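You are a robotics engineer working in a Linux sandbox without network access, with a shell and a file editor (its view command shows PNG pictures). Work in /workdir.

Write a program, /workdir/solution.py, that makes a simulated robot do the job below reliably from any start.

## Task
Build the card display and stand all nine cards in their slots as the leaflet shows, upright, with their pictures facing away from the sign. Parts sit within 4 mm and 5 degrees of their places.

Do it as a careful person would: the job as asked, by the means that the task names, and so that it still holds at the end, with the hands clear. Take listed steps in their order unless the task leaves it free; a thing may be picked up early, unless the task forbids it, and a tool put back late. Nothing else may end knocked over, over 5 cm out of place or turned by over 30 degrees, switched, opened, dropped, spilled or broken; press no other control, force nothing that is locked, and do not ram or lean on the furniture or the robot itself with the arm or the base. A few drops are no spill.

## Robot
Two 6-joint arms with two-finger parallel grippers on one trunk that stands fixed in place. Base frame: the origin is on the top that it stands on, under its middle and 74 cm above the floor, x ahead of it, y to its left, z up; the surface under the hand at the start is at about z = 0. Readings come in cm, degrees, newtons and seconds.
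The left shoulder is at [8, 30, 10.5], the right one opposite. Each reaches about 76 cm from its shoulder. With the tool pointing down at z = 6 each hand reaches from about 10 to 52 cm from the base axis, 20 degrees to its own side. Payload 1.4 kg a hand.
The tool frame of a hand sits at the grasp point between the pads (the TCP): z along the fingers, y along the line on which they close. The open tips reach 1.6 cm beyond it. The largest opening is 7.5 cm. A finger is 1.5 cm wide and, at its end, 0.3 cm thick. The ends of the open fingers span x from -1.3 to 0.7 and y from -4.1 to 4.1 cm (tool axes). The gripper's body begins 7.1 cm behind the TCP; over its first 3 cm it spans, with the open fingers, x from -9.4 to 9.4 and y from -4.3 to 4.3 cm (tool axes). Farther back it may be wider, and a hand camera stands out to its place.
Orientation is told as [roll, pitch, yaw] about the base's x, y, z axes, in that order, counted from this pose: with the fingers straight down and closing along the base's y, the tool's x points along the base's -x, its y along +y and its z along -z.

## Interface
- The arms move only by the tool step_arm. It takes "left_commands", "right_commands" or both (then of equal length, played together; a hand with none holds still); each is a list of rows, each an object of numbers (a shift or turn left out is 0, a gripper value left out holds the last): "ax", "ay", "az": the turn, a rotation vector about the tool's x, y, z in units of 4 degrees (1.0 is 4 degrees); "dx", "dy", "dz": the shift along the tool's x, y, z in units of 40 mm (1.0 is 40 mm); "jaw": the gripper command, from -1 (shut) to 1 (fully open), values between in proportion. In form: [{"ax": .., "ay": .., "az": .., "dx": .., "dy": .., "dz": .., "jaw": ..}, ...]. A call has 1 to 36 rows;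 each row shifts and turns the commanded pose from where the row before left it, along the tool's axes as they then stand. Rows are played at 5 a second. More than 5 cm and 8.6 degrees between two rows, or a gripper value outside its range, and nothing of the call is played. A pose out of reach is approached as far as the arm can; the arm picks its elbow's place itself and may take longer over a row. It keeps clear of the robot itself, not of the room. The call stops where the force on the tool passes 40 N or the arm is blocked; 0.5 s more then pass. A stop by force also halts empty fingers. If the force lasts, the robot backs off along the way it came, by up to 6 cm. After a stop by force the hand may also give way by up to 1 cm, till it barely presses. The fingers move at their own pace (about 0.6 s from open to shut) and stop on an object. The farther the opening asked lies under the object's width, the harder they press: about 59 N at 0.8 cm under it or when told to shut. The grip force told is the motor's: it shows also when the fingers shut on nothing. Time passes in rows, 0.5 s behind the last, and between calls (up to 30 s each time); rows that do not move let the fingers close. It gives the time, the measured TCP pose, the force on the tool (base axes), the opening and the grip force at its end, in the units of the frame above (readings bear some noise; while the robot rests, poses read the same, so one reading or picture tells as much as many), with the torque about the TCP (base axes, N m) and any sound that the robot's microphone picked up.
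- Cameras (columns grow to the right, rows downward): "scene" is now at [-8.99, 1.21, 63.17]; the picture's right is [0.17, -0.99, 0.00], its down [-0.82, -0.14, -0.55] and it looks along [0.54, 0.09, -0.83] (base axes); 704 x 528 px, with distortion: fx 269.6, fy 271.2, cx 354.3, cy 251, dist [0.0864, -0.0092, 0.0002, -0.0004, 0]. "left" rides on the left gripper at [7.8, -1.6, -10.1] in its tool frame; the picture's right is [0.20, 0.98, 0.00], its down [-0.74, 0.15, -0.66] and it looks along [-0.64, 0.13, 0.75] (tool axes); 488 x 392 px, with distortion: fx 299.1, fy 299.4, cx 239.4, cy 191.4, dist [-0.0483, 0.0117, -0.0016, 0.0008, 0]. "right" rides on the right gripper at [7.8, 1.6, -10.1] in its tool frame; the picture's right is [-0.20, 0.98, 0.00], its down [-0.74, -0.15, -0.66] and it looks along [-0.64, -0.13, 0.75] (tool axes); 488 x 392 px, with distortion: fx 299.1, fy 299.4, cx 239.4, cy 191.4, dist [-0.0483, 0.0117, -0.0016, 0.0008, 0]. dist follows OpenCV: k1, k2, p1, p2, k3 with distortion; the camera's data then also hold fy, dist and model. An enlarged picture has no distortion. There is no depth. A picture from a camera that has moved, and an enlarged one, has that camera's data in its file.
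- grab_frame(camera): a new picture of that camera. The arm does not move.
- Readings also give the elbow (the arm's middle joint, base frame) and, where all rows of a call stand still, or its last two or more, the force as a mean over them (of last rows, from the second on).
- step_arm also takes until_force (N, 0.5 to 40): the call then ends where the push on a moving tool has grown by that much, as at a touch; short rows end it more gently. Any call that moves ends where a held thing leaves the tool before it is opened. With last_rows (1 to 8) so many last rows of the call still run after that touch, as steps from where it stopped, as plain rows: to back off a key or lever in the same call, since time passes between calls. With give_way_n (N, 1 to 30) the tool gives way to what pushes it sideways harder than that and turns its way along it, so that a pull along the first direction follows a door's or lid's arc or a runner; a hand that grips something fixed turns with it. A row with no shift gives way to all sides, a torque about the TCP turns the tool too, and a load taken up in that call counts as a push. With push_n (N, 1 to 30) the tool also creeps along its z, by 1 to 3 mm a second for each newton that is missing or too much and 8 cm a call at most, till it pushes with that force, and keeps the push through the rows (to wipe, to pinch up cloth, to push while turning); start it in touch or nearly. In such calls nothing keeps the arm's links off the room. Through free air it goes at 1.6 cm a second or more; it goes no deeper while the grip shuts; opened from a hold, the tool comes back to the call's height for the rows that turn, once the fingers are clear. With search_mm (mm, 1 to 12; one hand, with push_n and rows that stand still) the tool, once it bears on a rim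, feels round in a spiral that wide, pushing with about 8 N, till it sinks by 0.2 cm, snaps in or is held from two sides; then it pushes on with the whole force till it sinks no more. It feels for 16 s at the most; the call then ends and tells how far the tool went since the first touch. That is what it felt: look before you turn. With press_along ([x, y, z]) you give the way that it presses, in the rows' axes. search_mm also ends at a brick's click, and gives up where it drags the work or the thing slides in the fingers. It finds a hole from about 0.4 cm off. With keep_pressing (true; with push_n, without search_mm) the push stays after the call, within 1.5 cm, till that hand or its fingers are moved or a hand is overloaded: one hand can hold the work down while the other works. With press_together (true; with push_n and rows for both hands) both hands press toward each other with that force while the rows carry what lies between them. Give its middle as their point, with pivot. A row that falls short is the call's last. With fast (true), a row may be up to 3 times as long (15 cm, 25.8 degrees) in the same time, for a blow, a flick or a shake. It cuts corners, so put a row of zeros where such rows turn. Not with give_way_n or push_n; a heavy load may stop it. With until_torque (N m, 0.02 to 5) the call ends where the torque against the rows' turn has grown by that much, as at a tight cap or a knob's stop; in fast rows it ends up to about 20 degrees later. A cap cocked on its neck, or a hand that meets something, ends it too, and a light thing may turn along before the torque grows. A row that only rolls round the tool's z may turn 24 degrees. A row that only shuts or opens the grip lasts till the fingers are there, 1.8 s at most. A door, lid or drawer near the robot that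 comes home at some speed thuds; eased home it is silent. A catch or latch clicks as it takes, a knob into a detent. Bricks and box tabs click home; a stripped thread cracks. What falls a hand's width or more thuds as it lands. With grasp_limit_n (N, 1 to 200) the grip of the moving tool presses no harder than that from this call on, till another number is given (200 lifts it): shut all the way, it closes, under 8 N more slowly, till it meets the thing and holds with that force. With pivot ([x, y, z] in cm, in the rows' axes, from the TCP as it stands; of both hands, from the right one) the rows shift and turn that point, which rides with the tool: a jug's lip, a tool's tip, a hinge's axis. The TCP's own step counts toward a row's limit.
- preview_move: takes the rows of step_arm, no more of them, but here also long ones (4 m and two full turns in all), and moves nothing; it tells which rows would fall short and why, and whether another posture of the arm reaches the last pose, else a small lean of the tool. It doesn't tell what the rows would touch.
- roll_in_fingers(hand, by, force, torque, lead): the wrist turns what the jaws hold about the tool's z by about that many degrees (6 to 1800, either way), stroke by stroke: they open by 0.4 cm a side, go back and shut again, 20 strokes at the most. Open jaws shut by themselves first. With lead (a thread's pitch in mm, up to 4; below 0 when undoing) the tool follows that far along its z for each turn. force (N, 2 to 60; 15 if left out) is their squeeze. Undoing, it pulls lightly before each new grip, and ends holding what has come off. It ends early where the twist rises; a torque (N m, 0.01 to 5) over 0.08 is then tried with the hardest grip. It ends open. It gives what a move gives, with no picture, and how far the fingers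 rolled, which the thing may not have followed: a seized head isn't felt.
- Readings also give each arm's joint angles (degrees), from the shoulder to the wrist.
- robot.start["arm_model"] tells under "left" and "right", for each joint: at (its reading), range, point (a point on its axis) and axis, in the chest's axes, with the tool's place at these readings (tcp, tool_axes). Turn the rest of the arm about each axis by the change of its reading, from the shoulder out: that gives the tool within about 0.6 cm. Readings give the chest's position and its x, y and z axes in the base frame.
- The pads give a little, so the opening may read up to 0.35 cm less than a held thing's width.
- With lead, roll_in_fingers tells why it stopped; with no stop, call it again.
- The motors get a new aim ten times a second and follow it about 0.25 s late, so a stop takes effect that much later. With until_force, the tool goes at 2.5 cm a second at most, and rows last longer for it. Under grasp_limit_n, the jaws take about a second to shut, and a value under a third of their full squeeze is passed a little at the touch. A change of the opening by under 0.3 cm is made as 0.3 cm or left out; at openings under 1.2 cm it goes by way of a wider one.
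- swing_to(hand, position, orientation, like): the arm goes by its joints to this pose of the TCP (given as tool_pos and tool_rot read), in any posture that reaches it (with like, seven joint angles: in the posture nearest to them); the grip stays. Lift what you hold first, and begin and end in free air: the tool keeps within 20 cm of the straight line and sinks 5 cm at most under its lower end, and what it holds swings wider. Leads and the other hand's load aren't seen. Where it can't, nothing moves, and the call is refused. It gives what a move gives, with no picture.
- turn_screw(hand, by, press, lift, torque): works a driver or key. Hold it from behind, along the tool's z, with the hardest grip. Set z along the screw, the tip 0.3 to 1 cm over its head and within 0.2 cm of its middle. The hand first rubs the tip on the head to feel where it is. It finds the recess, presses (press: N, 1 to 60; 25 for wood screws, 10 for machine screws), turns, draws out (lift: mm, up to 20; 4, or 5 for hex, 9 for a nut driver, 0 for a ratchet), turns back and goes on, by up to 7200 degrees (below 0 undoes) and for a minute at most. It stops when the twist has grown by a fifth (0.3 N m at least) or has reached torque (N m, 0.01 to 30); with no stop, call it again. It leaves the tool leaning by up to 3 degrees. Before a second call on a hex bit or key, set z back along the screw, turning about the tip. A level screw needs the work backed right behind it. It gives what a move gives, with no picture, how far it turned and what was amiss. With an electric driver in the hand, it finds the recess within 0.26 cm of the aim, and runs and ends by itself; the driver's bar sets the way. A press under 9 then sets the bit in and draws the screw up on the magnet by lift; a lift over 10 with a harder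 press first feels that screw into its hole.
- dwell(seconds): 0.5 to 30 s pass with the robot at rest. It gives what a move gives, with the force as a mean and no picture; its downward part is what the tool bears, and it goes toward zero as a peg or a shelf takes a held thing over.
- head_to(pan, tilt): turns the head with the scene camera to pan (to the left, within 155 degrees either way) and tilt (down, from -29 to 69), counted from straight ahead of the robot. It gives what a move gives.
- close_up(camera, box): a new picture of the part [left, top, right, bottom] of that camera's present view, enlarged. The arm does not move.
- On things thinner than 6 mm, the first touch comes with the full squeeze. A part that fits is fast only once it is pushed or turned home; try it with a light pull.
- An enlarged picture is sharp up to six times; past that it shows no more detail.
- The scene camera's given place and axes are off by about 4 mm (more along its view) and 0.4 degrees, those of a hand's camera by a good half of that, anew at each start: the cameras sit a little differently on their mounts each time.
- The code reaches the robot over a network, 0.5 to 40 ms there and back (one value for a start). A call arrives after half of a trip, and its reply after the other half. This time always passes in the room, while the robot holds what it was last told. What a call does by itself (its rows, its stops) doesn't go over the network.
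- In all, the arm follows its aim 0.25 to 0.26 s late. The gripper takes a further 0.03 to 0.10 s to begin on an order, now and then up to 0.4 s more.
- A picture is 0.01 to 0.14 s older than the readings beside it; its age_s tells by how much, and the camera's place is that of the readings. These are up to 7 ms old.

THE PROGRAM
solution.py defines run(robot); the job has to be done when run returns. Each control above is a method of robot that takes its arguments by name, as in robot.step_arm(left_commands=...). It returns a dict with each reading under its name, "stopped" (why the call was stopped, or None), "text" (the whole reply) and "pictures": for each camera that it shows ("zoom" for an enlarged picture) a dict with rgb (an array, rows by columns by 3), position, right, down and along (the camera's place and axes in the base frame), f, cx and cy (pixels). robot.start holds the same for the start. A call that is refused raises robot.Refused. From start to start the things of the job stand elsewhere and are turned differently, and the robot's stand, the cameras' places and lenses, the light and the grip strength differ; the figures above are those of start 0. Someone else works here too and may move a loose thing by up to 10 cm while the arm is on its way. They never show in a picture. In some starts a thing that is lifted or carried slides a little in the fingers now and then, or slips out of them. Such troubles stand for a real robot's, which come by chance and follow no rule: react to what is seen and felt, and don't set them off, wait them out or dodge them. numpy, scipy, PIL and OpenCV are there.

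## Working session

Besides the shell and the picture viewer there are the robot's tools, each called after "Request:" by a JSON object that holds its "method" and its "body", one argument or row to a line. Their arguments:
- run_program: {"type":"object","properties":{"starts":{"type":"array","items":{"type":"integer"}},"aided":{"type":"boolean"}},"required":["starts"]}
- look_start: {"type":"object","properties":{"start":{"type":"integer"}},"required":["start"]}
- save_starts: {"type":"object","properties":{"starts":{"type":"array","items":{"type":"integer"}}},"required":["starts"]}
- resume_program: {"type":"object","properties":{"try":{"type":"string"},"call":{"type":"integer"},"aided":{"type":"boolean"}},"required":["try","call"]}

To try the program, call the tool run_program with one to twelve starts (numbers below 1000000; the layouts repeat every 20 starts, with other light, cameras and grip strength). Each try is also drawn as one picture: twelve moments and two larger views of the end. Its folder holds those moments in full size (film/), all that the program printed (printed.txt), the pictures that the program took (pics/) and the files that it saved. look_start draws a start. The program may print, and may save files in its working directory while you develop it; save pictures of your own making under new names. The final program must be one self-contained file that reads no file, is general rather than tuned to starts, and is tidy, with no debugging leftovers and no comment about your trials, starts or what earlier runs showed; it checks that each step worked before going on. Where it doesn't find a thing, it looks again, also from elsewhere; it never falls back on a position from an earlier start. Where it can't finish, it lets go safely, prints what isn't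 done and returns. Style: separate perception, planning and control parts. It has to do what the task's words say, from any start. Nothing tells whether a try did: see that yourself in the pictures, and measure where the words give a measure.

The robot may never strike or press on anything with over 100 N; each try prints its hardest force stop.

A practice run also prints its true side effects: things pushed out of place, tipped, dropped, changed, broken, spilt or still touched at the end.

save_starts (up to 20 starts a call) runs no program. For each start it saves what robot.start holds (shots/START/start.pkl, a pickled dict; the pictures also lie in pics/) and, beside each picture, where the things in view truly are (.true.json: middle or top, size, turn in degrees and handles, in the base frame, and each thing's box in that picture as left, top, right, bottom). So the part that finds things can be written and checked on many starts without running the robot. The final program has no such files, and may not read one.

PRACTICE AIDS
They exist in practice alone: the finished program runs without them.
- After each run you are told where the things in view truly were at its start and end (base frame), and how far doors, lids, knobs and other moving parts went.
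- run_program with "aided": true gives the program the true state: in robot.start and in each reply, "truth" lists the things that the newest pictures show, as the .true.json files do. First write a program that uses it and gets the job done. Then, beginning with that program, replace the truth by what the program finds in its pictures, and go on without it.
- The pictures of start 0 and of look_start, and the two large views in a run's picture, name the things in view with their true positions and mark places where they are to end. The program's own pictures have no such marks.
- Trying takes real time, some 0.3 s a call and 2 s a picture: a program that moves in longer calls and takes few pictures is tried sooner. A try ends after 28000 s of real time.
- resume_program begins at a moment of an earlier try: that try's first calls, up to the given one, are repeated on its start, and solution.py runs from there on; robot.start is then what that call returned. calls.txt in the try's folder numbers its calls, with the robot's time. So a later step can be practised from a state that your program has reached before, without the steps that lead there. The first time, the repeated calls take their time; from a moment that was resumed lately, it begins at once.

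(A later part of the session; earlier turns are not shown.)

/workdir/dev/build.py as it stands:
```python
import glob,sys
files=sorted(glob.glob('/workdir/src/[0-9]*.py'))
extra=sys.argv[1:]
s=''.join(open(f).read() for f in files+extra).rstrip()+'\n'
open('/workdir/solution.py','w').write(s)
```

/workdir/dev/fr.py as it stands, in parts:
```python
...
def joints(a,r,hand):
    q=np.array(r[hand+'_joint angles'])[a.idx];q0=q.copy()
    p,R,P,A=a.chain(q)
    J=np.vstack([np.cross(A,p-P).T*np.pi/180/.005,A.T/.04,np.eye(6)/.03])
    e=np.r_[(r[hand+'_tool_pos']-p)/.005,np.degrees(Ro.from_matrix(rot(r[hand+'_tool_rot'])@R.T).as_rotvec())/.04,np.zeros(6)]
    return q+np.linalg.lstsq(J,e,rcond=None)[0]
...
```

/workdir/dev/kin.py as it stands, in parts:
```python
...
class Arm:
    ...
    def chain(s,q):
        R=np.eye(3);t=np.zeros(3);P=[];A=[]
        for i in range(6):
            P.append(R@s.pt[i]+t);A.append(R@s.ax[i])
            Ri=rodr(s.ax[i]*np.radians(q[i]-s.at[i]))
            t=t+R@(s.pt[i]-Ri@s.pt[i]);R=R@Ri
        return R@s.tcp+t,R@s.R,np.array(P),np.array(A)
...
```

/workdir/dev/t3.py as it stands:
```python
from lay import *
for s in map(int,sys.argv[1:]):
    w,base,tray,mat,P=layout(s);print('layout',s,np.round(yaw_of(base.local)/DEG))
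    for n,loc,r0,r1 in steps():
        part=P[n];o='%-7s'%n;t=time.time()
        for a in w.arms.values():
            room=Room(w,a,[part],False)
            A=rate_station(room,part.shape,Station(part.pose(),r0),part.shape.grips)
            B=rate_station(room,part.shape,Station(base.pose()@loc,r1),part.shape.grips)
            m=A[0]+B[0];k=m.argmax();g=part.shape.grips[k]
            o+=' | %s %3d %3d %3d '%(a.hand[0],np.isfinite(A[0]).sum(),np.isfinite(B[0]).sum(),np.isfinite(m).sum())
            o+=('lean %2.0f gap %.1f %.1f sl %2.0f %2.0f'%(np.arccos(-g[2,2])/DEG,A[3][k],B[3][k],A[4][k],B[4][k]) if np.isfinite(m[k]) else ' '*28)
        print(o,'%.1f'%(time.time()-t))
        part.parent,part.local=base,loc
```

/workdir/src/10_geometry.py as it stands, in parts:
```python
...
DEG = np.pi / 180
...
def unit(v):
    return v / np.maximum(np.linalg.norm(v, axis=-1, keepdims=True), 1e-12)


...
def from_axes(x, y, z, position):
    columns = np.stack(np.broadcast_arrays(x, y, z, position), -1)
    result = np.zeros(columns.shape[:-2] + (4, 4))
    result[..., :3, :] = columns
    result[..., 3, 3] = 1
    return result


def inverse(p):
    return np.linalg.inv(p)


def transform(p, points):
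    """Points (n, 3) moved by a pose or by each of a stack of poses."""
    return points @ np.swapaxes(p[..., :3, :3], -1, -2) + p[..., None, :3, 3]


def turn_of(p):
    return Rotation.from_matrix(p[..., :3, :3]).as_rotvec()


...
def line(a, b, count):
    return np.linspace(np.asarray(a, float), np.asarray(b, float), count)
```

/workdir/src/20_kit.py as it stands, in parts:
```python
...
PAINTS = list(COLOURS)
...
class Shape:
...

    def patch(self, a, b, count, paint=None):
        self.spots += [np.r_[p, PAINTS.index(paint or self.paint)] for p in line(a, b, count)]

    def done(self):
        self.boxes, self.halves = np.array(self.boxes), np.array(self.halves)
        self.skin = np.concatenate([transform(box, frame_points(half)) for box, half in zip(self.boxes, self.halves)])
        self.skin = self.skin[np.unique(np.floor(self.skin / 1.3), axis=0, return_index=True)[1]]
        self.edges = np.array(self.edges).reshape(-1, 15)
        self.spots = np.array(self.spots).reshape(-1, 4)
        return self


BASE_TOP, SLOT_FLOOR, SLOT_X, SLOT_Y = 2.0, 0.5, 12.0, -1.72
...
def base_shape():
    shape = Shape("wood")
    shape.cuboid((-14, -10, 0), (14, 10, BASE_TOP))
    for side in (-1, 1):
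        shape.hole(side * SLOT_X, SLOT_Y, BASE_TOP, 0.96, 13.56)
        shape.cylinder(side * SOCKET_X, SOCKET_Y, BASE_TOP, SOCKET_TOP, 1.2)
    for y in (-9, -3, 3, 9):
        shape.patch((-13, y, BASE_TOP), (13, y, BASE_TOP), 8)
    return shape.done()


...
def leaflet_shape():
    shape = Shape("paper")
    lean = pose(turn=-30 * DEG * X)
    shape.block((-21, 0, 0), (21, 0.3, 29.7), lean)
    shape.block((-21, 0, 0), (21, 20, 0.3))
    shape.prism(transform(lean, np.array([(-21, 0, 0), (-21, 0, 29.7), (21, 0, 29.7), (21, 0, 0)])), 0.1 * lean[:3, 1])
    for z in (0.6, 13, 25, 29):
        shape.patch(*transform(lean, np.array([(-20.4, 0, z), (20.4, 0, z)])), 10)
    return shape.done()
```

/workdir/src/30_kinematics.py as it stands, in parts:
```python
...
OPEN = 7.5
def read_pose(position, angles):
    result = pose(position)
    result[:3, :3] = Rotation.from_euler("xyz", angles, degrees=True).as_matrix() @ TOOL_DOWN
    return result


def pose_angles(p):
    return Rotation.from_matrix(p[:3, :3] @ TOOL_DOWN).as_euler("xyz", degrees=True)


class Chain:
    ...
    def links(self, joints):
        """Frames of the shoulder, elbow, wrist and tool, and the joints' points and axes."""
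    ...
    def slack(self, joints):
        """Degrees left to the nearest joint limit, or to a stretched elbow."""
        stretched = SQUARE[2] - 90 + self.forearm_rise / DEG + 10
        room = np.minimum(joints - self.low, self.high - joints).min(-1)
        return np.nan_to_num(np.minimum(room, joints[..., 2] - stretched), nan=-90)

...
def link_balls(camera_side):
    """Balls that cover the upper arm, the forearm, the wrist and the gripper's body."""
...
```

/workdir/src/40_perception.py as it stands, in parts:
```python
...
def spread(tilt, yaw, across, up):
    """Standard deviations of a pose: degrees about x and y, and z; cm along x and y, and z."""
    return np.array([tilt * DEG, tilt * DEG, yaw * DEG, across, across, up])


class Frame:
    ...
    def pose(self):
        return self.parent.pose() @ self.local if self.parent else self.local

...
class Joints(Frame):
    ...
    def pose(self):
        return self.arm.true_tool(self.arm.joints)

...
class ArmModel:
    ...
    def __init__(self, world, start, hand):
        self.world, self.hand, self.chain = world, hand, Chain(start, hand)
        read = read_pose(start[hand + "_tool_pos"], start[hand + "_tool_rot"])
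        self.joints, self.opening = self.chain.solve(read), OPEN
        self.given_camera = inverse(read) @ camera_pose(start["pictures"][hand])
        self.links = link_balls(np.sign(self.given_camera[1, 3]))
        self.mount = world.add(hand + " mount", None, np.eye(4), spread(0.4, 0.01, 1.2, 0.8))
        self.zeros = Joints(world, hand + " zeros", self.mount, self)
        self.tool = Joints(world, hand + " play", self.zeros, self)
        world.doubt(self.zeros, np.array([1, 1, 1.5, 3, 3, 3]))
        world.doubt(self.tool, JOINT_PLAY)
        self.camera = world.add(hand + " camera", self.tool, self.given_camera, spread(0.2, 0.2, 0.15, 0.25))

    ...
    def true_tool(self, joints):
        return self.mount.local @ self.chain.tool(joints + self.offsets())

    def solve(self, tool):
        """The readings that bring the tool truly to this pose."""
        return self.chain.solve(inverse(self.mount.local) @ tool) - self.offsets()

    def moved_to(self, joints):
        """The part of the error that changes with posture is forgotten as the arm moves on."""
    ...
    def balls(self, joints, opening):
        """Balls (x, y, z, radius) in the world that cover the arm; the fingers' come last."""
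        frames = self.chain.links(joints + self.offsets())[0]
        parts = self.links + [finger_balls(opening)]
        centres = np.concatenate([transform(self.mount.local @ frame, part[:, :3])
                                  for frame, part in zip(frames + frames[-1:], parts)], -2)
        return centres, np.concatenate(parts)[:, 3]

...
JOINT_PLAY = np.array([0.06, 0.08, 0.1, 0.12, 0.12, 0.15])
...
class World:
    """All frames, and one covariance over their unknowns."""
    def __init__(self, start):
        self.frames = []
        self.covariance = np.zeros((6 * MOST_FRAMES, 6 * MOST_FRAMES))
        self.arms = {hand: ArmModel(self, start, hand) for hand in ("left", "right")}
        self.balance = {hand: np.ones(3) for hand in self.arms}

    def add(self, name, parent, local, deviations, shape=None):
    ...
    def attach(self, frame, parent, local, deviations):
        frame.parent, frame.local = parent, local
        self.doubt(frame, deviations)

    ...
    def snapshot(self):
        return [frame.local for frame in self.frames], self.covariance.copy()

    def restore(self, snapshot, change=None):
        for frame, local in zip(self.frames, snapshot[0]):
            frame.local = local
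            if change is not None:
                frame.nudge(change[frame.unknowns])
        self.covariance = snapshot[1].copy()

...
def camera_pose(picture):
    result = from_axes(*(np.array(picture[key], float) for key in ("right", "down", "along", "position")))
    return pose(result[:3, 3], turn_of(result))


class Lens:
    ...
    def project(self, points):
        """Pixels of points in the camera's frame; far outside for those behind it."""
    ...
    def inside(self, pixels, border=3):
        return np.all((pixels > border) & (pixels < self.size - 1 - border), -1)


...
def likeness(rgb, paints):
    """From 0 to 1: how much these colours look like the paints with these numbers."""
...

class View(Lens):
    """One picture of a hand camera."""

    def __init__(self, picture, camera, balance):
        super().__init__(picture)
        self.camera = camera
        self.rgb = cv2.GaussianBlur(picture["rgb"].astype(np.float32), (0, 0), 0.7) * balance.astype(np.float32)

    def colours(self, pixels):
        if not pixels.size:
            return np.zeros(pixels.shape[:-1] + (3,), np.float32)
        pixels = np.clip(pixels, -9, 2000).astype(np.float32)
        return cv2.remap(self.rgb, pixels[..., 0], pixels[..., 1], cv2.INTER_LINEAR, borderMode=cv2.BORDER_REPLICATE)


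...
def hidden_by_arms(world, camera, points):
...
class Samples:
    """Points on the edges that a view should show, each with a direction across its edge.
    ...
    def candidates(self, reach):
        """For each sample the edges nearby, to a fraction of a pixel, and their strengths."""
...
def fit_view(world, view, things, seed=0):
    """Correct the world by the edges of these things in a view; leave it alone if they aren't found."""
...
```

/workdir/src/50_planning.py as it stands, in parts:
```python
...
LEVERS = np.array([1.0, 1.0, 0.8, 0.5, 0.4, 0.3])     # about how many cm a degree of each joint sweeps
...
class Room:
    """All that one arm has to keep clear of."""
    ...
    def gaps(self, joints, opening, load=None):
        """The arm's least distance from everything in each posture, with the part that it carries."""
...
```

View /workdir/view/a.png

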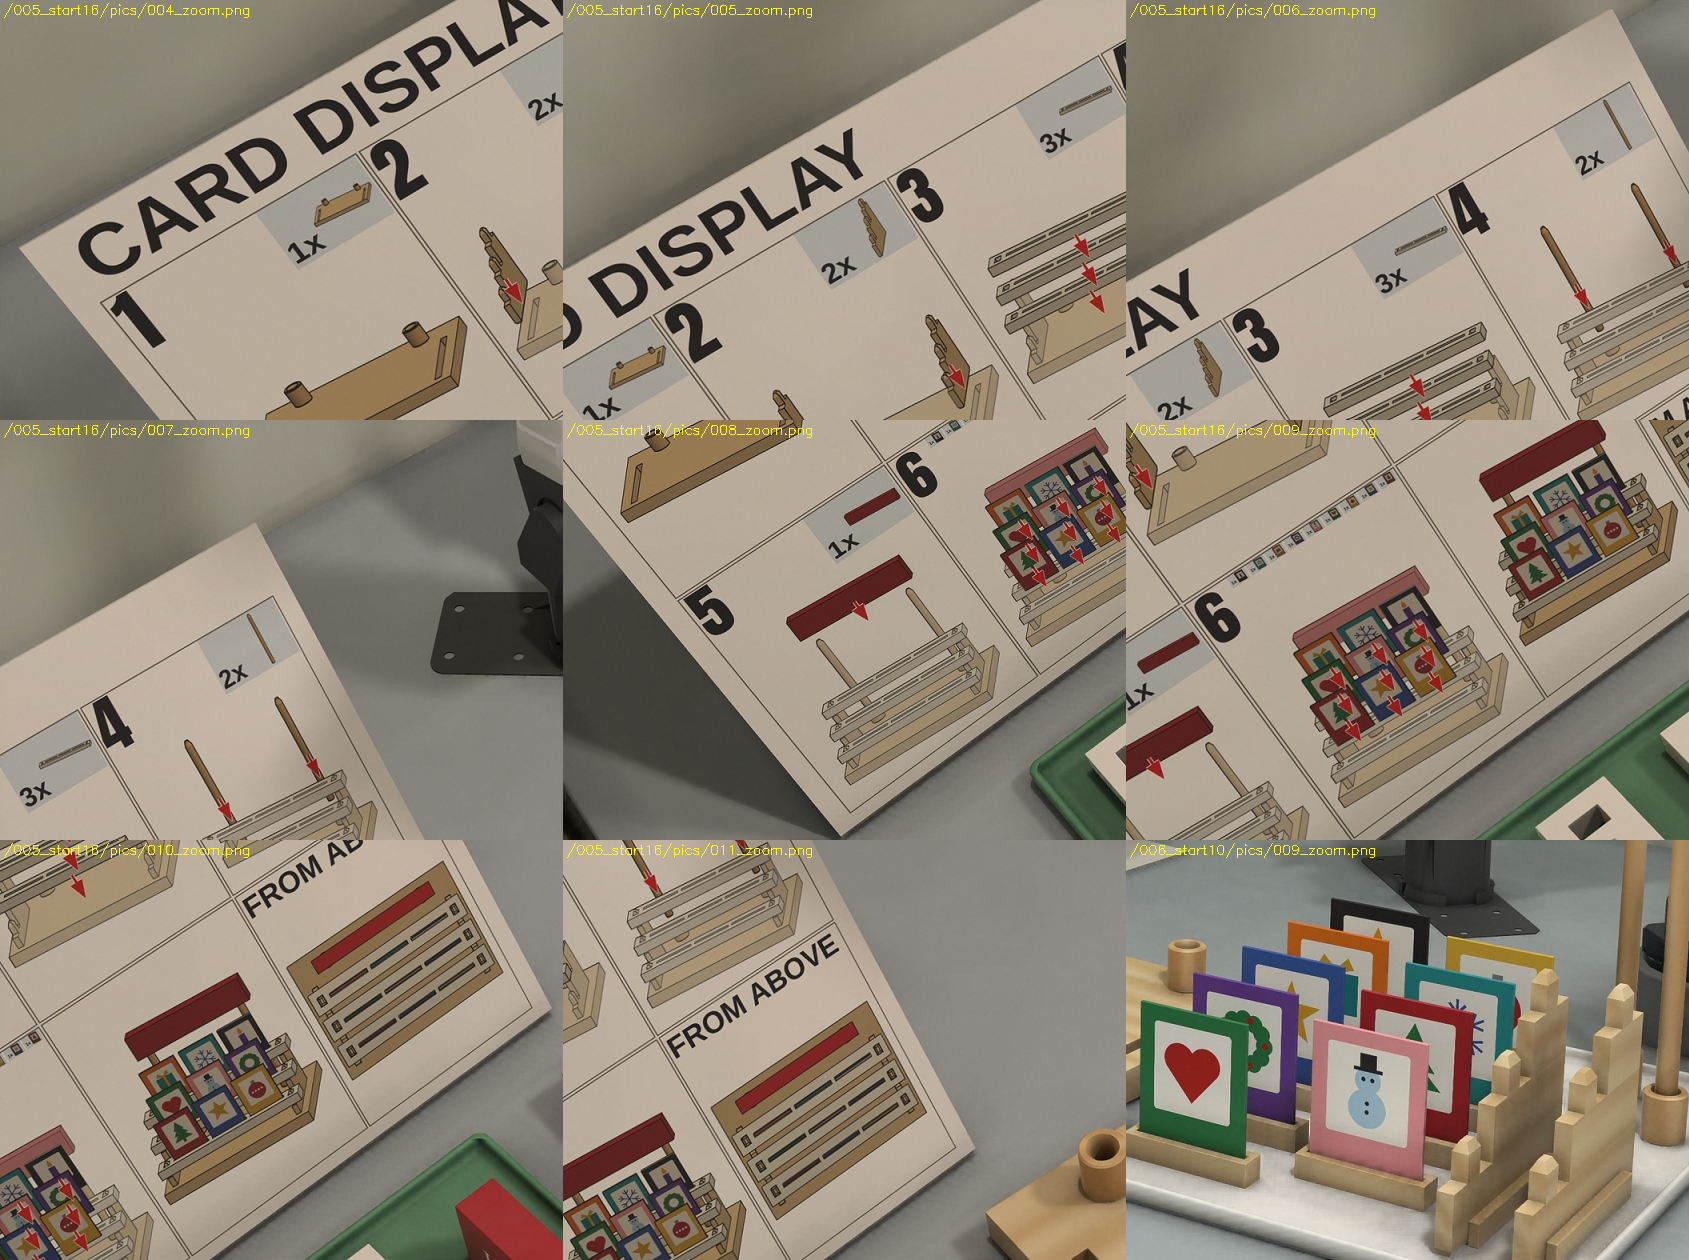

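```bash
cd /workdir
python3 - <<'E'
p='src/40_perception.py';s=open(p).read()
s+='''

SEARCH_X, SEARCH_Y = np.arange(-10.0, 105.0), np.arange(-80.0, 60.0)


def colour_search(world, view, root, things, count):
    """Where on the table the colours in a view suggest these things, kept as they are about their root."""
    to_camera, to_root = inverse(view.camera.pose()), inverse(root.pose())
    spots = np.vstack([np.c_[transform(to_root @ thing.pose(), thing.shape.spots[:, :3]), thing.shape.spots[:, 3:]]
                       for thing in things])
    spots[:, 2] = np.round(spots[:, 2])
    cells = np.stack(np.meshgrid(SEARCH_X, SEARCH_Y, indexing="ij"), -1).reshape(-1, 2)
    maps = {}
    for height, paint in np.unique(spots[:, 2:4], axis=0):
        pixels = view.project(transform(to_camera, np.c_[cells, np.full(len(cells), height)]))
        shown = view.shows(pixels)
        match = np.zeros(len(cells), np.float32)
        match[shown] = likeness(view.colours(pixels[None, shown])[0], int(paint)) - 0.3
        match = cv2.dilate(match.reshape(len(SEARCH_X), -1), np.ones((2, 2))) if height > 5 else match
        maps[height, paint] = np.pad(match.reshape(len(SEARCH_X), -1), 40)
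    yaws = np.arange(0, 360, 5) * DEG
    scores = np.zeros((len(yaws), len(SEARCH_X), len(SEARCH_Y)), np.float32)
    for score, yaw in zip(scores, yaws):
        steps = np.rint(transform(pose(turn=yaw * Z), spots[:, :3])[:, :2]).astype(int) + 40
        for (i, j), (height, paint, weight) in zip(steps, spots[:, 2:]):
            score += weight * maps[height, paint][i:i + len(SEARCH_X), j:j + len(SEARCH_Y)]
    scores = ndimage.gaussian_filter(scores, 0.6, mode="wrap") / (0.7 * np.maximum(spots[:, 4], 0).sum())
    peaks = np.argwhere((scores == ndimage.maximum_filter(scores, (7, 5, 5), mode="wrap")) & (scores > 0.12))
    peaks = peaks[np.argsort(-scores[tuple(peaks.T)])[:count]]
    return [(pose((SEARCH_X[i], SEARCH_Y[j], root.pose()[2, 3]), yaws[k] * Z), scores[k, i, j]) for k, i, j in peaks]


def locate(world, view, root, things, count=5):
    """Look for things that may be anywhere on the table. Gives the best fit, and the colours' best guess."""
    guesses = colour_search(world, view, root, things, count)
    before, parent = world.snapshot(), root.parent
    best, best_state, best_merit = None, None, 0.0
    for guess, score in guesses:
        if score < 0.6 * guesses[0][1]:
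            break
        world.attach(root, None, guess, spread(0.03, 3.5, 1.2, 0.03))
        fit = fit_view(world, view, things)
        merit = fit.total * (fit.overall - 0.45)
        if fit.good and fit.total > 40 and merit > best_merit:
            best, best_state, best_merit = fit, world.snapshot(), merit
        world.restore(before)
    root.parent = None if best else parent
    world.restore(best_state or before)
    return best, guesses[0][0] if guesses else None
'''
s=s.replace('''    def __init__(self, picture, camera, balance):
        super().__init__(picture)
        self.camera = camera
        self.rgb = cv2.GaussianBlur(picture["rgb"].astype(np.float32), (0, 0), 0.7) * balance.astype(np.float32)
''','''    def __init__(self, world, arm, picture):
        super().__init__(picture)
        self.camera = arm.camera
        self.rgb = cv2.GaussianBlur(picture["rgb"].astype(np.float32), (0, 0), 0.7) * np.float32(arm.balance)
        pixels = np.stack(np.meshgrid(*(np.arange(4, size + 8, 8) for size in self.size), indexing="ij"), -1)
        rays = np.c_[(pixels.reshape(-1, 2) - self.centre) / self.focal, np.ones(pixels.size // 2)]
        self.blocked = hidden_by_arms(world, self.camera, transform(self.camera.pose(), 40 * rays))
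        self.blocked = self.blocked.reshape(pixels.shape[:2])

    def shows(self, pixels):
        cells = (np.clip(pixels, 0, self.size - 1) / 8).astype(int)
        return self.inside(pixels) & ~self.blocked[cells[..., 0], cells[..., 1]]
''')
s=s.replace('''        self.balance = {hand: np.ones(3) for hand in self.arms}
''','')
s=s.replace('''        self.links = link_balls(''','''        self.lens, self.balance = Lens(start["pictures"][hand]), np.ones(3)
        self.links = link_balls(''')
open(p,'w').write(s)

p='src/20_kit.py';s=open(p).read()
s=s.replace('''    def patch(self, a, b, count, paint=None):
        self.spots += [np.r_[p, PAINTS.index(paint or self.paint)] for p in line(a, b, count)]
''','''    def patch(self, a, b, count, paint=None, weight=1.0):
        """Spots that have this paint or, with a weight below zero, any other."""
        self.spots += [np.r_[p, PAINTS.index(paint or self.paint), weight] for p in line(a, b, count)]

    def surround(self, x, y, z, weight):
        corners = [(-x, -y, z), (x, -y, z), (x, y, z), (-x, y, z), (-x, -y, z)]
        for a, b in zip(corners, corners[1:]):
            self.patch(a, b, 6, weight=-weight)
''')
s=s.replace("np.array(self.spots).reshape(-1, 4)","np.array(self.spots).reshape(-1, 5)")
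s=s.replace('''        shape.patch((-13, y, BASE_TOP), (13, y, BASE_TOP), 8)
''','''        shape.patch((-13, y, BASE_TOP), (13, y, BASE_TOP), 8)
    shape.surround(16.5, 12.5, BASE_TOP, 0.8)
''')
s=s.replace('''        shape.patch(*transform(lean, np.array([(-20.4, 0, z), (20.4, 0, z)])), 10)
''','''        shape.patch(*transform(lean, np.array([(-20.4, 0, z), (20.4, 0, z)])), 10)
    outside = transform(lean, np.array([(-23, 0, 28), (-23, 0, -2), (23, 0, -2), (23, 0, 28)]))
    for a, b in zip(outside, outside[1:]):
        shape.patch(a, b, 8, weight=-1.0)
''')
open(p,'w').write(s)
E
cat >> src/50_planning.py <<'E'


def viewpoints(room, target, distances, random, count, ceiling=0.0):
    """Free postures from which the arm's camera has the target in the open part of its picture."""
    arm, tries = room.arm, 5000
    rise, around = np.arcsin(random.uniform(0.2, 1, tries)), random.uniform(0, 2 * np.pi, tries)
    back = np.c_[np.cos(rise) * np.cos(around), np.cos(rise) * np.sin(around), np.sin(rise)]
    right = unit(np.cross(back, random.standard_normal((tries, 3))))
    cameras = from_axes(right, np.cross(right, back), -back, target + back * random.uniform(*distances, (tries, 1)))
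    cameras = cameras @ pose(turn=np.c_[random.uniform(-24, -10, tries), random.uniform(-12, 12, tries),
                                        np.zeros(tries)] * DEG)
    postures = arm.solve(cameras @ inverse(arm.camera.local))
    postures = postures[arm.chain.slack(postures) > 6]
    centres, radii = arm.balls(postures, arm.opening)
    upper = len(arm.links[0])
    lowest = (centres[:, upper:, 2] - radii[upper:]).min(1)
    postures = postures[(lowest > ceiling) & ((postures[:, 1] < 15) | (ceiling == 0))][:4 * count]
    return postures[room.gaps(postures, arm.opening) > 2.0][:count]


def gain_of_view(world, arm, posture, things, matter):
    """How much surer a picture from this posture would make us of what matters (rows of unknowns)."""
    now, arm.joints = arm.joints, posture
    samples = Samples(world, Sight(arm), things, 9.0)
    rates = samples.rates(world) if len(samples.rows) > 8 else np.zeros((0, len(world.covariance)))
    arm.joints = now
    if not len(rates):
        return 0.0
    weight = samples.weight * min(1.0, 40 / samples.weight.sum()) / 0.5 ** 2
    rates = np.linalg.qr(rates * np.sqrt(weight)[:, None], mode="r")
    covariance = world.covariance.copy()
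    covariance[arm.tool.unknowns], covariance[:, arm.tool.unknowns] = 0, 0
    covariance[arm.tool.unknowns, arm.tool.unknowns] = np.diag(JOINT_PLAY ** 2)
    cross = matter @ covariance @ rates.T
    before = np.eye(len(matter)) + matter @ covariance @ matter.T
    after = before - cross @ np.linalg.solve(np.eye(len(rates)) + rates @ covariance @ rates.T, cross.T)
    return 0.5 * (np.linalg.slogdet(before)[1] - np.linalg.slogdet(after)[1])
E
python3 - <<'E'
p='/workdir/src/40_perception.py';s=open(p).read()
s=s.replace('''class View(Lens):''','''class Sight:
    """What a hand camera would show."""

    def __init__(self, arm):
        self.camera, self.focal, self.project, self.inside = arm.camera, arm.lens.focal, arm.lens.project, arm.lens.inside


class View(Lens):''')
open(p,'w').write(s)
E
cat > src/60_control.py <<'E'


# ======================================================================================
# Control
# ======================================================================================

JOINT_LAG = np.array([0.155, 0.5, 0.33, 0.22, 0.235, 0.21])    # how far friction holds each joint back
ROW_SHIFT, ROW_TURN, MOST_ROWS = 4.0, 4 * DEG, 36


class Driver:
    """Sends the arms through postures, and keeps the world's model up with the readings."""

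    def __init__(self, robot, world):
        self.robot, self.world = robot, world
        self.commands = {arm: arm.joints for arm in world.arms.values()}
        self.reply = robot.start

    def note(self, reply):
        self.reply = reply
        for hand, arm in self.world.arms.items():
            arm.moved_to(arm.chain.solve(read_pose(reply[hand + "_tool_pos"], reply[hand + "_tool_rot"])))
            arm.opening = reply[hand + "_width"]
        return reply

    def picture(self, arm, box=None):
        if box is None:
            picture = self.note(self.robot.grab_frame(camera=arm.hand))["pictures"][arm.hand]
        else:
            picture = self.note(self.robot.close_up(camera=arm.hand, box=box))["pictures"]["zoom"]
        arm.joints = arm.chain.solve(camera_pose(picture) @ inverse(arm.given_camera))
        return picture

    def play(self, arm, postures, opening=None, **options):
        """One row for each posture. Tells why the robot stopped, if it did."""
        for first in range(0, len(postures), MOST_ROWS):
            some = np.vstack([self.commands[arm], postures[first:first + MOST_ROWS]])
            tools = arm.chain.tool(some)
            steps = inverse(tools[:-1]) @ tools[1:]
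            rows = [dict(zip(("dx", "dy", "dz", "ax", "ay", "az"), map(float, row)))
                    for row in np.c_[steps[:, :3, 3] / ROW_SHIFT, turn_of(steps) / ROW_TURN]]
            if opening is not None:
                rows[0]["jaw"] = float(np.clip(2 * opening / OPEN - 1, -1, 1))
            reply = self.note(self.robot.step_arm(**{arm.hand + "_commands": rows}, **options))
            self.commands[arm] = arm.joints if reply["stopped"] else some[-1]
            if reply["stopped"]:
                return reply["stopped"]
        return None

    def anchor(self, arm):
        """In free air: name the pose outright, so that the rows that follow start from a known command."""
        tool = arm.chain.tool(arm.joints)
        self.commands[arm] = arm.joints
        self.note(self.robot.swing_to(hand=arm.hand, position=tool[:3, 3].tolist(),
                                      orientation=pose_angles(tool).tolist()))

    def follow(self, arm, way, speed=1.0):
        """Along straight joint moves, slowing down at each corner."""
        postures, start = [], self.commands[arm]
        for corner in way:
            tools = arm.chain.tool(line(start, corner, 21))
            steps = inverse(tools[:-1]) @ tools[1:]
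            pace = max(np.linalg.norm(steps[:, :3, 3], axis=1).max() / 3.0,
                       np.linalg.norm(turn_of(steps), axis=1).max() / (5.3 * DEG))
            share = np.linspace(0, 1, 2 + int(20 * pace / speed))[1:, None]
            postures += list(start + (corner - start) * share * share * (3 - 2 * share))
            start = corner
        return self.play(arm, postures + [start])

    def set_fingers(self, arm, opening, **options):
        return self.play(arm, [self.commands[arm]], opening, **options)
E
cat > dev/x_survey.py <<'E'


import pickle, time
np.set_printoptions(precision=2, suppress=True, linewidth=200)
def overlay(world,view,things=None,s=1.5):
    im=cv2.resize(np.clip(view.rgb[:,:,::-1],0,255).astype(np.uint8),None,fx=s,fy=s,interpolation=cv2.INTER_CUBIC)
    things=things or world.things()
    if not things: return im
    sm=Samples(world,view,things,4.0)
    if len(sm.rows)==0: return im
    off,st=sm.candidates(2.0);f=(st*(np.abs(off)<1)).max(1)
    for p,k,w in zip(sm.pixels,f,sm.weight):
        cv2.circle(im,tuple(np.rint(((p+.5)*s-.5)*8).astype(int)),6,(0,255,0) if k>.4 else (0,255,255) if k>.2 else (255,0,255) if w>.4 else (255,160,0),-1,cv2.LINE_AA,3)
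    return im

def run(robot):
    import os
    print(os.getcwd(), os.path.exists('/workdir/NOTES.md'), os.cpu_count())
    w=World(robot.start); d=Driver(robot,w); rnd=np.random.default_rng(0)
    for a in w.arms.values():
        d.follow(a,[np.array([a.joints[0],5,75,60,90,0.]),np.array([a.joints[0],-15,80,40,90,0.])]); d.anchor(a)
    log=[]
    for hand,targets in (('right',[(45,-10),(45,-10),(65,-30),(45,-45),(25,10),(45,-10),(45,-45)]),('left',[(45,-10),(25,10),(25,10),(45,-10),(45,-45)])):
        a=w.arms[hand]
        for t in targets:
            room=Room(w,a)
            c=viewpoints(room,np.r_[t,2.],(38,55),rnd,40,27)
            if not len(c): print('none',t); continue
            down=(a.true_tool(c)@a.camera.local)[:,:3,3]-np.r_[t,2.]
            k=np.argmax(unit(down)[:,2]-0.002*np.linalg.norm((c-a.joints)*LEVERS,axis=1)+rnd.uniform(0,.15,len(c)))
            print(hand,t,len(c),c[k],down[k],d.follow(a,[c[k]]),a.joints-c[k])
            p=d.picture(a); log.append((hand,{h:(b.joints,b.opening) for h,b in w.arms.items()},p))
        d.follow(a,[np.array([0,-15,80,40,90,0.])])
    pickle.dump((robot.start,log),open('log.pkl','wb'))
E
python3 dev/build.py dev/x_survey.py
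```

```text
(no output)
```

Request:
{"method": "run_program", "body": {
  "starts": [2]
}}

```text
start 2: the program crashed; ended at 14 s after 6 calls; force stops 0; side effects: none; picture: runs/011_start2/film.png
truly, at the start (base frame, cm): display base middle [42.0, -10.4, 2.5], turned 139.0 degrees; stepped side middle [22.6, 22.3, 6.2], turned 135.0 degrees; sign post middle [10.3, 9.4, 10.5], turned 135.0 degrees; stepped side middle [19.7, 25.1, 6.2], turned 135.0 degrees; sign post middle [10.5, 15.6, 10.5], turned 135.0 degrees; display sign middle [61.3, -21.2, 2.8], turned -140.0 degrees; card shelf middle [73.7, -35.9, 1.3], turned -140.0 degrees; red tree card middle [24.7, 15.1, 5.0], turned 135.0 degrees; blue star card middle [29.1, 7.0, 5.0], turned 135.0 degrees; yellow bauble card middle [17.1, 7.5, 5.0], turned 135.0 degrees; card shelf middle [69.4, -30.8, 1.3], turned -140.0 degrees; green heart card middle [36.7, 14.6, 5.0], turned 135.0 degrees; pink snowman card middle [28.6, 18.9, 5.0], turned 135.0 degrees; purple wreath card middle [32.9, 10.8, 5.0], turned 135.0 degrees; card shelf middle [65.2, -25.8, 1.3], turned -140.0 degrees; orange gift card middle [25.2, 3.2, 5.0], turned 135.0 degrees
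truly, at the end (base frame, cm): display base middle [42.0, -10.4, 2.5], turned 139.0 degrees; stepped side middle [22.6, 22.3, 6.2], turned 135.0 degrees; sign post middle [10.3, 9.4, 10.5], turned 135.0 degrees; stepped side middle [19.7, 25.1, 6.2], turned 135.0 degrees; sign post middle [10.5, 15.6, 10.5], turned 135.0 degrees; display sign middle [61.3, -21.2, 2.8], turned -140.0 degrees; card shelf middle [73.7, -35.9, 1.3], turned -140.0 degrees; red tree card middle [24.7, 15.1, 5.0], turned 135.0 degrees; blue star card middle [29.1, 7.0, 5.0], turned 135.0 degrees; yellow bauble card middle [17.1, 7.5, 5.0], turned 135.0 degrees; card shelf middle [69.4, -30.8, 1.3], turned -140.0 degrees; green heart card middle [36.7, 14.6, 5.0], turned 135.0 degrees; pink snowman card middle [28.6, 18.9, 5.0], turned 135.0 degrees; purple wreath card middle [32.9, 10.8, 5.0], turned 135.0 degrees; card shelf middle [65.2, -25.8, 1.3], turned -140.0 degrees; orange gift card middle [25.2, 3.2, 5.0], turned 135.0 degrees
/workdir/runs/011_start2 True 2
right (45, -10) 3 [ 15.51 -14.23  85.72  72.14  73.02 104.02] [-16.76  -0.45  41.95] None [-0.31 -0.07  0.09 -0.81  0.21 -0.31]
Traceback (most recent call last):
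  File "solution.py", line 1296, in run
    p=d.picture(a); log.append((hand,{h:(b.joints,b.opening) for h,b in w.arms.items()},p))
  File "solution.py", line 1221, in picture
    picture = self.note(self.robot.grab_frame(camera=arm.hand))["pictures"][arm.hand]
              ~~~~~~~~~^^^^^^^^^^^^^^^^^^^^^^^^^^^^^^^^^^^^^^^^
  File "solution.py", line 1215, in note
    arm.moved_to(arm.chain.solve(read_pose(reply[hand + "_tool_pos"], reply[hand + "_tool_rot"])))
                                           ~~~~~^^^^^^^^^^^^^^^^^^^^
KeyError: 'left_tool_pos'
```

```bash
cd /workdir && python3 - <<'E'
p='src/60_control.py';s=open(p).read()
s=s.replace('self.note(self.robot.grab_frame(camera=arm.hand))','self.robot.grab_frame(camera=arm.hand)').replace('self.note(self.robot.close_up(camera=arm.hand, box=box))','self.robot.close_up(camera=arm.hand, box=box)')
open(p,'w').write(s)
p='src/50_planning.py';s=open(p).read()
s=s.replace("room.arm, 5000","room.arm, 30000")
open(p,'w').write(s)
E
sed -i 's/(38,55)/(32,55)/' dev/x_survey.py; python3 dev/build.py dev/x_survey.py
```

```text
(no output)
```

Request:
{"method": "run_program", "body": {
  "starts": [2,0,13,27]
}}

```text
start 2: the program ran to its end; ended at 49 s after 24 calls; force stops 0; side effects: none; picture: runs/012_start2/film.png
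truly, at the start (base frame, cm): display base middle [42.0, -10.4, 2.5], turned 139.0 degrees; stepped side middle [22.6, 22.3, 6.2], turned 135.0 degrees; sign post middle [10.3, 9.4, 10.5], turned 135.0 degrees; stepped side middle [19.7, 25.1, 6.2], turned 135.0 degrees; sign post middle [10.5, 15.6, 10.5], turned 135.0 degrees; display sign middle [61.3, -21.2, 2.8], turned -140.0 degrees; card shelf middle [73.7, -35.9, 1.3], turned -140.0 degrees; red tree card middle [24.7, 15.1, 5.0], turned 135.0 degrees; blue star card middle [29.1, 7.0, 5.0], turned 135.0 degrees; yellow bauble card middle [17.1, 7.5, 5.0], turned 135.0 degrees; card shelf middle [69.4, -30.8, 1.3], turned -140.0 degrees; green heart card middle [36.7, 14.6, 5.0], turned 135.0 degrees; pink snowman card middle [28.6, 18.9, 5.0], turned 135.0 degrees; purple wreath card middle [32.9, 10.8, 5.0], turned 135.0 degrees; card shelf middle [65.2, -25.8, 1.3], turned -140.0 degrees; orange gift card middle [25.2, 3.2, 5.0], turned 135.0 degrees
truly, at the end (base frame, cm): display base middle [42.0, -10.4, 2.5], turned 139.0 degrees; stepped side middle [22.6, 22.3, 6.2], turned 135.0 degrees; sign post middle [10.3, 9.4, 10.5], turned 135.0 degrees; stepped side middle [19.7, 25.1, 6.2], turned 135.0 degrees; sign post middle [10.5, 15.6, 10.5], turned 135.0 degrees; display sign middle [61.3, -21.2, 2.8], turned -140.0 degrees; card shelf middle [73.7, -35.9, 1.3], turned -140.0 degrees; red tree card middle [24.7, 15.1, 5.0], turned 135.0 degrees; blue star card middle [29.1, 7.0, 5.0], turned 135.0 degrees; yellow bauble card middle [17.1, 7.5, 5.0], turned 135.0 degrees; card shelf middle [69.4, -30.8, 1.3], turned -140.0 degrees; green heart card middle [36.7, 14.6, 5.0], turned 135.0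 degrees; pink snowman card middle [28.6, 18.9, 5.0], turned 135.0 degrees; purple wreath card middle [32.9, 10.8, 5.0], turned 135.0 degrees; card shelf middle [65.2, -25.8, 1.3], turned -140.0 degrees; orange gift card middle [25.2, 3.2, 5.0], turned 135.0 degrees
/workdir/runs/012_start2 True 2
right (45, -10) 7 [-10.98   2.85  78.59  81.25  45.2   97.85] [ -6.17 -13.05  41.91] None [ 0.18 -0.13 -0.06 -0.3   0.56 -0.35]
right (45, -10) 19 [ -0.54   7.3   72.76  77.76  55.24 107.65] [-3.09 -7.42 40.85] None [-0.13 -0.27  0.76 -0.37 -0.44 -0.12]
right (65, -30) 40 [-11.95   0.79  77.97  69.23  63.94 100.73] [-24.06   6.31  40.71] None [ 0.09  1.01 -0.44  0.3  -0.4   0.2 ]
right (45, -45) 5 [-6.94 -8.95 73.13 79.09 93.81 95.31] [-9.42 23.04 40.5 ] None [ 0.    0.65  0.2  -0.48 -0.36  0.54]
right (25, 10) 11 [ 50.66  -9.7   73.97  79.06  79.61 106.63] [-10.6  -10.44  44.11] None [-0.68  0.44 -0.81  0.41  0.12 -0.4 ]
right (45, -10) 12 [ 31.87 -22.27  77.    80.04  93.32 105.36] [-25.81   1.09  45.12] None [-0.09  0.31 -0.14 -0.25 -0.35 -0.01]
right (45, -45) 8 [-27.73  -4.    76.12  76.89  80.66  96.57] [-6.11 12.24 39.41] None [ 0.41 -0.32  0.62 -0.01  0.37  0.51]
left (45, -10) 19 [ 15.01   5.62  63.85  79.41  50.6  105.82] [-11.12  19.25  47.  ] None [-0.09 -0.19 -0.03 -0.15  0.59 -0.09]
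none (25, 10)
none (25, 10)
left (45, -10) 15 [ 24.46   7.4   59.51  79.65  64.3  108.48] [-12.66  14.02  45.72] None [-0.04 -0.28  0.06 -0.22 -0.25 -0.03]
none (45, -45)

start 0: the program ran to its end; ended at 55 s after 25 calls; force stops 0; side effects: none; picture: runs/012_start0/film.png
truly, at the start (base frame, cm): display base middle [45.8, -7.0, 2.5], turned -123.0 degrees; stepped side middle [22.7, 22.2, 6.2], turned 135.0 degrees; sign post middle [10.5, 9.3, 10.5], turned 135.0 degrees; stepped side middle [19.9, 25.1, 6.2], turned 135.0 degrees; sign post middle [10.7, 15.6, 10.5], turned 135.0 degrees; display sign middle [61.2, -25.2, 2.8], turned -127.0 degrees; card shelf middle [76.5, -36.7, 1.3], turned -127.0 degrees; red tree card middle [24.9, 15.1, 5.0], turned 135.0 degrees; blue star card middle [29.3, 7.0, 5.0], turned 135.0 degrees; yellow bauble card middle [17.3, 7.4, 5.0], turned 135.0 degrees; card shelf middle [71.3, -32.8, 1.3], turned -127.0 degrees; green heart card middle [36.9, 14.7, 5.0], turned 135.0 degrees; pink snowman card middle [28.8, 18.9, 5.0], turned 135.0 degrees; purple wreath card middle [33.1, 10.8, 5.0], turned 135.0 degrees; card shelf middle [66.0, -28.8, 1.3], turned -127.0 degrees; orange gift card middle [25.5, 3.2, 5.0], turned 135.0 degrees
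truly, at the end (base frame, cm): display base middle [45.8, -7.0, 2.5], turned -123.0 degrees; stepped side middle [22.7, 22.2, 6.2], turned 135.0 degrees; sign post middle [10.5, 9.3, 10.5], turned 135.0 degrees; stepped side middle [19.9, 25.1, 6.2], turned 135.0 degrees; sign post middle [10.7, 15.6, 10.5], turned 135.0 degrees; display sign middle [61.2, -25.2, 2.8], turned -127.0 degrees; card shelf middle [76.5, -36.7, 1.3], turned -127.0 degrees; red tree card middle [24.9, 15.1, 5.0], turned 135.0 degrees; blue star card middle [29.3, 7.0, 5.0], turned 135.0 degrees; yellow bauble card middle [17.3, 7.4, 5.0], turned 135.0 degrees; card shelf middle [71.3, -32.8, 1.3], turned -127.0 degrees; green heart card middle [36.9, 14.7, 5.0], turned 135.0 degrees; pink snowman card middle [28.8, 18.9, 5.0], turned 135.0 degrees; purple wreath card middle [33.1, 10.8, 5.0], turned 135.0 degrees; card shelf middle [66.0, -28.8, 1.3], turned -127.0 degrees; orange gift card middle [25.5, 3.2, 5.0], turned 135.0 degrees
/workdir/runs/012_start0 True 2
right (45, -10) 7 [-11.03   2.69  78.84  81.08  45.19  97.93] [ -6.17 -13.05  41.91] None [ 0.04 -0.19 -0.1  -0.27  0.43 -0.5 ]
right (45, -10) 19 [ -0.58   7.12  73.03  77.58  55.25 107.74] [-3.09 -7.42 40.85] None [-0.04 -0.68  0.81  0.06 -0.25 -0.28]
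right (65, -30) 40 [-12.01   0.64  78.2   69.08  63.92 100.78] [-24.06   6.31  40.71] None [ 0.06  0.37 -0.37  0.62 -0.23  0.05]
right (45, -45) 5 [-7.03 -9.09 73.26 79.   93.76 95.3 ] [-9.42 23.04 40.5 ] None [-0.46  0.19  0.83 -0.56 -0.51  0.27]
right (25, 10) 11 [ 50.61  -9.81  74.12  78.94  79.61 106.68] [-10.6  -10.44  44.11] None [-0.2   0.07 -0.04 -0.07  0.13 -0.12]
right (45, -10) 11 [ 31.8  -22.39  77.12  79.95  93.3  105.37] [-25.81   1.09  45.12] None [ 0.14 -0.01  0.04 -0.21 -0.08  0.29]
right (45, -45) 6 [   6.78    0.16   75.69   78.38  126.33 -107.17] [-9.01  4.7  42.65] None [ 0.3  -0.33  0.02  0.28 -0.2   0.51]
left (45, -10) 11 [19.35  3.69 75.3  68.98 56.05 79.87] [-15.96  17.25  40.07] None [-0.26 -0.21  0.04 -0.12  0.65 -0.25]
none (25, 10)
none (25, 10)
left (45, -10) 16 [ 13.73   0.94  73.67  73.26  48.01 103.51] [-12.32  20.2   45.66] None [ 0.15  0.64  0.17  0.05  0.3  -0.35]
none (45, -45)

start 13: the program ran to its end; ended at 69 s after 26 calls; force stops 0; side effects: none; picture: runs/012_start13/film.png
truly, at the start (base frame, cm): display base middle [46.1, -8.3, 2.5], turned -155.0 degrees; stepped side middle [24.2, 21.9, 6.2], turned 134.0 degrees; sign post middle [11.7, 9.2, 10.5], turned 134.0 degrees; stepped side middle [21.4, 24.7, 6.2], turned 134.0 degrees; sign post middle [12.1, 15.4, 10.5], turned 134.0 degrees; display sign middle [62.2, -22.3, 2.8], turned -140.0 degrees; card shelf middle [74.7, -36.9, 1.3], turned -140.0 degrees; red tree card middle [26.3, 14.7, 5.0], turned 134.0 degrees; blue star card middle [30.5, 6.5, 5.0], turned 134.0 degrees; yellow bauble card middle [18.5, 7.2, 5.0], turned 134.0 degrees; card shelf middle [70.4, -31.9, 1.3], turned -140.0 degrees; green heart card middle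 [38.2, 14.0, 5.0], turned 134.0 degrees; pink snowman card middle [30.2, 18.4, 5.0], turned 134.0 degrees; purple wreath card middle [34.3, 10.2, 5.0], turned 134.0 degrees; card shelf middle [66.1, -26.9, 1.3], turned -140.0 degrees; orange gift card middle [26.6, 2.7, 5.0], turned 134.0 degrees
truly, at the end (base frame, cm): display base middle [46.1, -8.3, 2.5], turned -155.0 degrees; stepped side middle [24.2, 21.9, 6.2], turned 134.0 degrees; sign post middle [11.7, 9.2, 10.5], turned 134.0 degrees; stepped side middle [21.4, 24.7, 6.2], turned 134.0 degrees; sign post middle [12.1, 15.4, 10.5], turned 134.0 degrees; display sign middle [62.2, -22.3, 2.8], turned -140.0 degrees; card shelf middle [74.7, -36.9, 1.3], turned -140.0 degrees; red tree card middle [26.3, 14.7, 5.0], turned 134.0 degrees; blue star card middle [30.5, 6.5, 5.0], turned 134.0 degrees; yellow bauble card middle [18.5, 7.2, 5.0], turned 134.0 degrees; card shelf middle [70.4, -31.9, 1.3], turned -140.0 degrees; green heart card middle [38.2, 14.0, 5.0], turned 134.0 degrees; pink snowman card middle [30.2, 18.4, 5.0], turned 134.0 degrees; purple wreath card middle [34.3, 10.2, 5.0], turned 134.0 degrees; card shelf middle [66.1, -26.9, 1.3], turned -140.0 degrees; orange gift card middle [26.6, 2.7, 5.0], turned 134.0 degrees
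/workdir/runs/012_start13 True 2
right (45, -10) 7 [-10.87   2.91  78.37  81.37  45.21  98.09] [ -6.17 -13.05  41.91] None [ 0.23 -0.41  0.41 -0.33  0.64 -0.37]
right (45, -10) 19 [ -0.43   7.39  72.51  77.89  55.25 107.89] [-3.09 -7.42 40.85] None [ 0.02 -0.26  0.05  0.02 -0.41  0.05]
right (65, -30) 40 [-11.82   0.86  77.78  69.35  63.98 100.97] [-24.06   6.31  40.71] None [ 0.21  0.74 -0.58  0.52 -0.21  0.18]
right (45, -45) 6 [  -5.92   -7.22   79.9    80.91  115.56 -108.51] [-14.58  -1.29  41.45] None [-0.15  0.2   0.06 -0.04 -0.49  0.71]
right (25, 10) 8 [ 41.25 -10.44  87.36  70.61  55.68  79.95] [-11.22 -14.78  40.57] None [ 0.11  0.03  0.17 -0.1   0.76 -0.12]
right (45, -10) 12 [ -5.04  -4.22  87.11  75.31  49.74 111.78] [ -6.77 -10.38  40.92] None [ 0.16  0.02 -0.06 -0.15  0.33 -0.31]
right (45, -45) 7 [   2.     -3.71   80.14   76.49  117.2  -107.93] [-10.37   2.27  40.53] None [-0.   -0.13  0.32 -0.08 -0.25  0.27]
left (45, -10) 11 [19.28  3.51 75.88 68.42 55.89 79.79] [-15.96  17.25  40.07] None [-0.23 -0.21 -0.09 -0.03  0.59 -0.57]
none (25, 10)
none (25, 10)
left (45, -10) 16 [ 26.62  14.68  61.35  77.88  63.55 108.99] [-9.25 10.81 40.81] None [-0.11 -0.33  0.18 -0.29 -0.13 -0.26]
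none (45, -45)

start 27: the program ran to its end; ended at 49 s after 24 calls; force stops 0; side effects: none; picture: runs/012_start27/film.png
truly, at the start (base frame, cm): display base middle [45.6, -6.1, 2.5], turned 59.0 degrees; stepped side middle [22.6, 22.3, 6.2], turned 135.0 degrees; sign post middle [10.3, 9.4, 10.5], turned 135.0 degrees; stepped side middle [19.7, 25.1, 6.2], turned 135.0 degrees; sign post middle [10.5, 15.6, 10.5], turned 135.0 degrees; display sign middle [61.1, -24.7, 2.8], turned -136.0 degrees; card shelf middle [74.5, -38.5, 1.3], turned -136.0 degrees; red tree card middle [24.7, 15.1, 5.0], turned 135.0 degrees; blue star card middle [29.1, 7.0, 5.0], turned 135.0 degrees; yellow bauble card middle [17.1, 7.5, 5.0], turned 135.0 degrees; card shelf middle [69.9, -33.7, 1.3], turned -136.0 degrees; green heart card middle [36.7, 14.6, 5.0], turned 135.0 degrees; pink snowman card middle [28.6, 18.9, 5.0], turned 135.0 degrees; purple wreath card middle [32.9, 10.8, 5.0], turned 135.0 degrees; card shelf middle [65.3, -29.0, 1.3], turned -136.0 degrees; orange gift card middle [25.2, 3.2, 5.0], turned 135.0 degrees
truly, at the end (base frame, cm): display base middle [45.6, -6.1, 2.5], turned 59.0 degrees; stepped side middle [22.6, 22.3, 6.2], turned 135.0 degrees; sign post middle [10.3, 9.4, 10.5], turned 135.0 degrees; stepped side middle [19.7, 25.1, 6.2], turned 135.0 degrees; sign post middle [10.5, 15.6, 10.5], turned 135.0 degrees; display sign middle [61.1, -24.7, 2.8], turned -136.0 degrees; card shelf middle [74.5, -38.5, 1.3], turned -136.0 degrees; red tree card middle [24.7, 15.1, 5.0], turned 135.0 degrees; blue star card middle [29.1, 7.0, 5.0], turned 135.0 degrees; yellow bauble card middle [17.1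, 7.5, 5.0], turned 135.0 degrees; card shelf middle [69.9, -33.7, 1.3], turned -136.0 degrees; green heart card middle [36.7, 14.6, 5.0], turned 135.0 degrees; pink snowman card middle [28.6, 18.9, 5.0], turned 135.0 degrees; purple wreath card middle [32.9, 10.8, 5.0], turned 135.0 degrees; card shelf middle [65.3, -29.0, 1.3], turned -136.0 degrees; orange gift card middle [25.2, 3.2, 5.0], turned 135.0 degrees
/workdir/runs/012_start27 True 2
right (45, -10) 7 [-11.06   2.87  78.59  81.27  45.24  97.79] [ -6.17 -13.05  41.91] None [ 0.25 -0.4   0.04 -0.12  0.64 -0.6 ]
right (45, -10) 19 [ -0.62   7.3   72.77  77.79  55.28 107.6 ] [-3.09 -7.42 40.85] None [-0.31 -0.83  1.29  0.1  -0.53 -0.5 ]
right (65, -30) 40 [-12.05   0.82  77.93  69.27  63.95 100.67] [-24.06   6.31  40.71] None [ 0.46  0.66 -0.7   0.53 -0.1   0.65]
right (45, -45) 5 [-7.08 -8.92 73.01 79.14 93.79 95.23] [-9.42 23.04 40.5 ] None [-0.28  0.34  0.43 -0.57 -0.49  0.22]
right (25, 10) 10 [ 50.54  -9.68  73.9   79.11  79.61 106.56] [-10.6  -10.44  44.11] None [-0.95 -0.    0.01  0.09 -0.24 -0.67]
right (45, -10) 13 [-13.51  -4.78  80.68  81.01  50.94 106.31] [ -7.94 -14.15  43.61] None [ 0.2   0.01 -0.72  0.03  0.55 -0.04]
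right (45, -45) 8 [-27.86  -3.97  76.04  76.93  80.66  96.49] [-6.11 12.24 39.41] None [ 0.41  0.27 -0.17  0.62 -0.1   0.39]
left (45, -10) 18 [ 14.94   5.77  63.62  79.61  50.49 105.64] [-11.12  19.25  47.  ] None [-0.19 -0.89  1.06 -0.78  0.43 -0.16]
none (25, 10)
none (25, 10)
left (45, -10) 5 [ 16.11   8.77  72.87  72.48  44.37 106.56] [-8.27 18.11 42.73] None [-0.23 -0.09 -0.79  0.39  0.55 -0.23]
none (45, -45)
```

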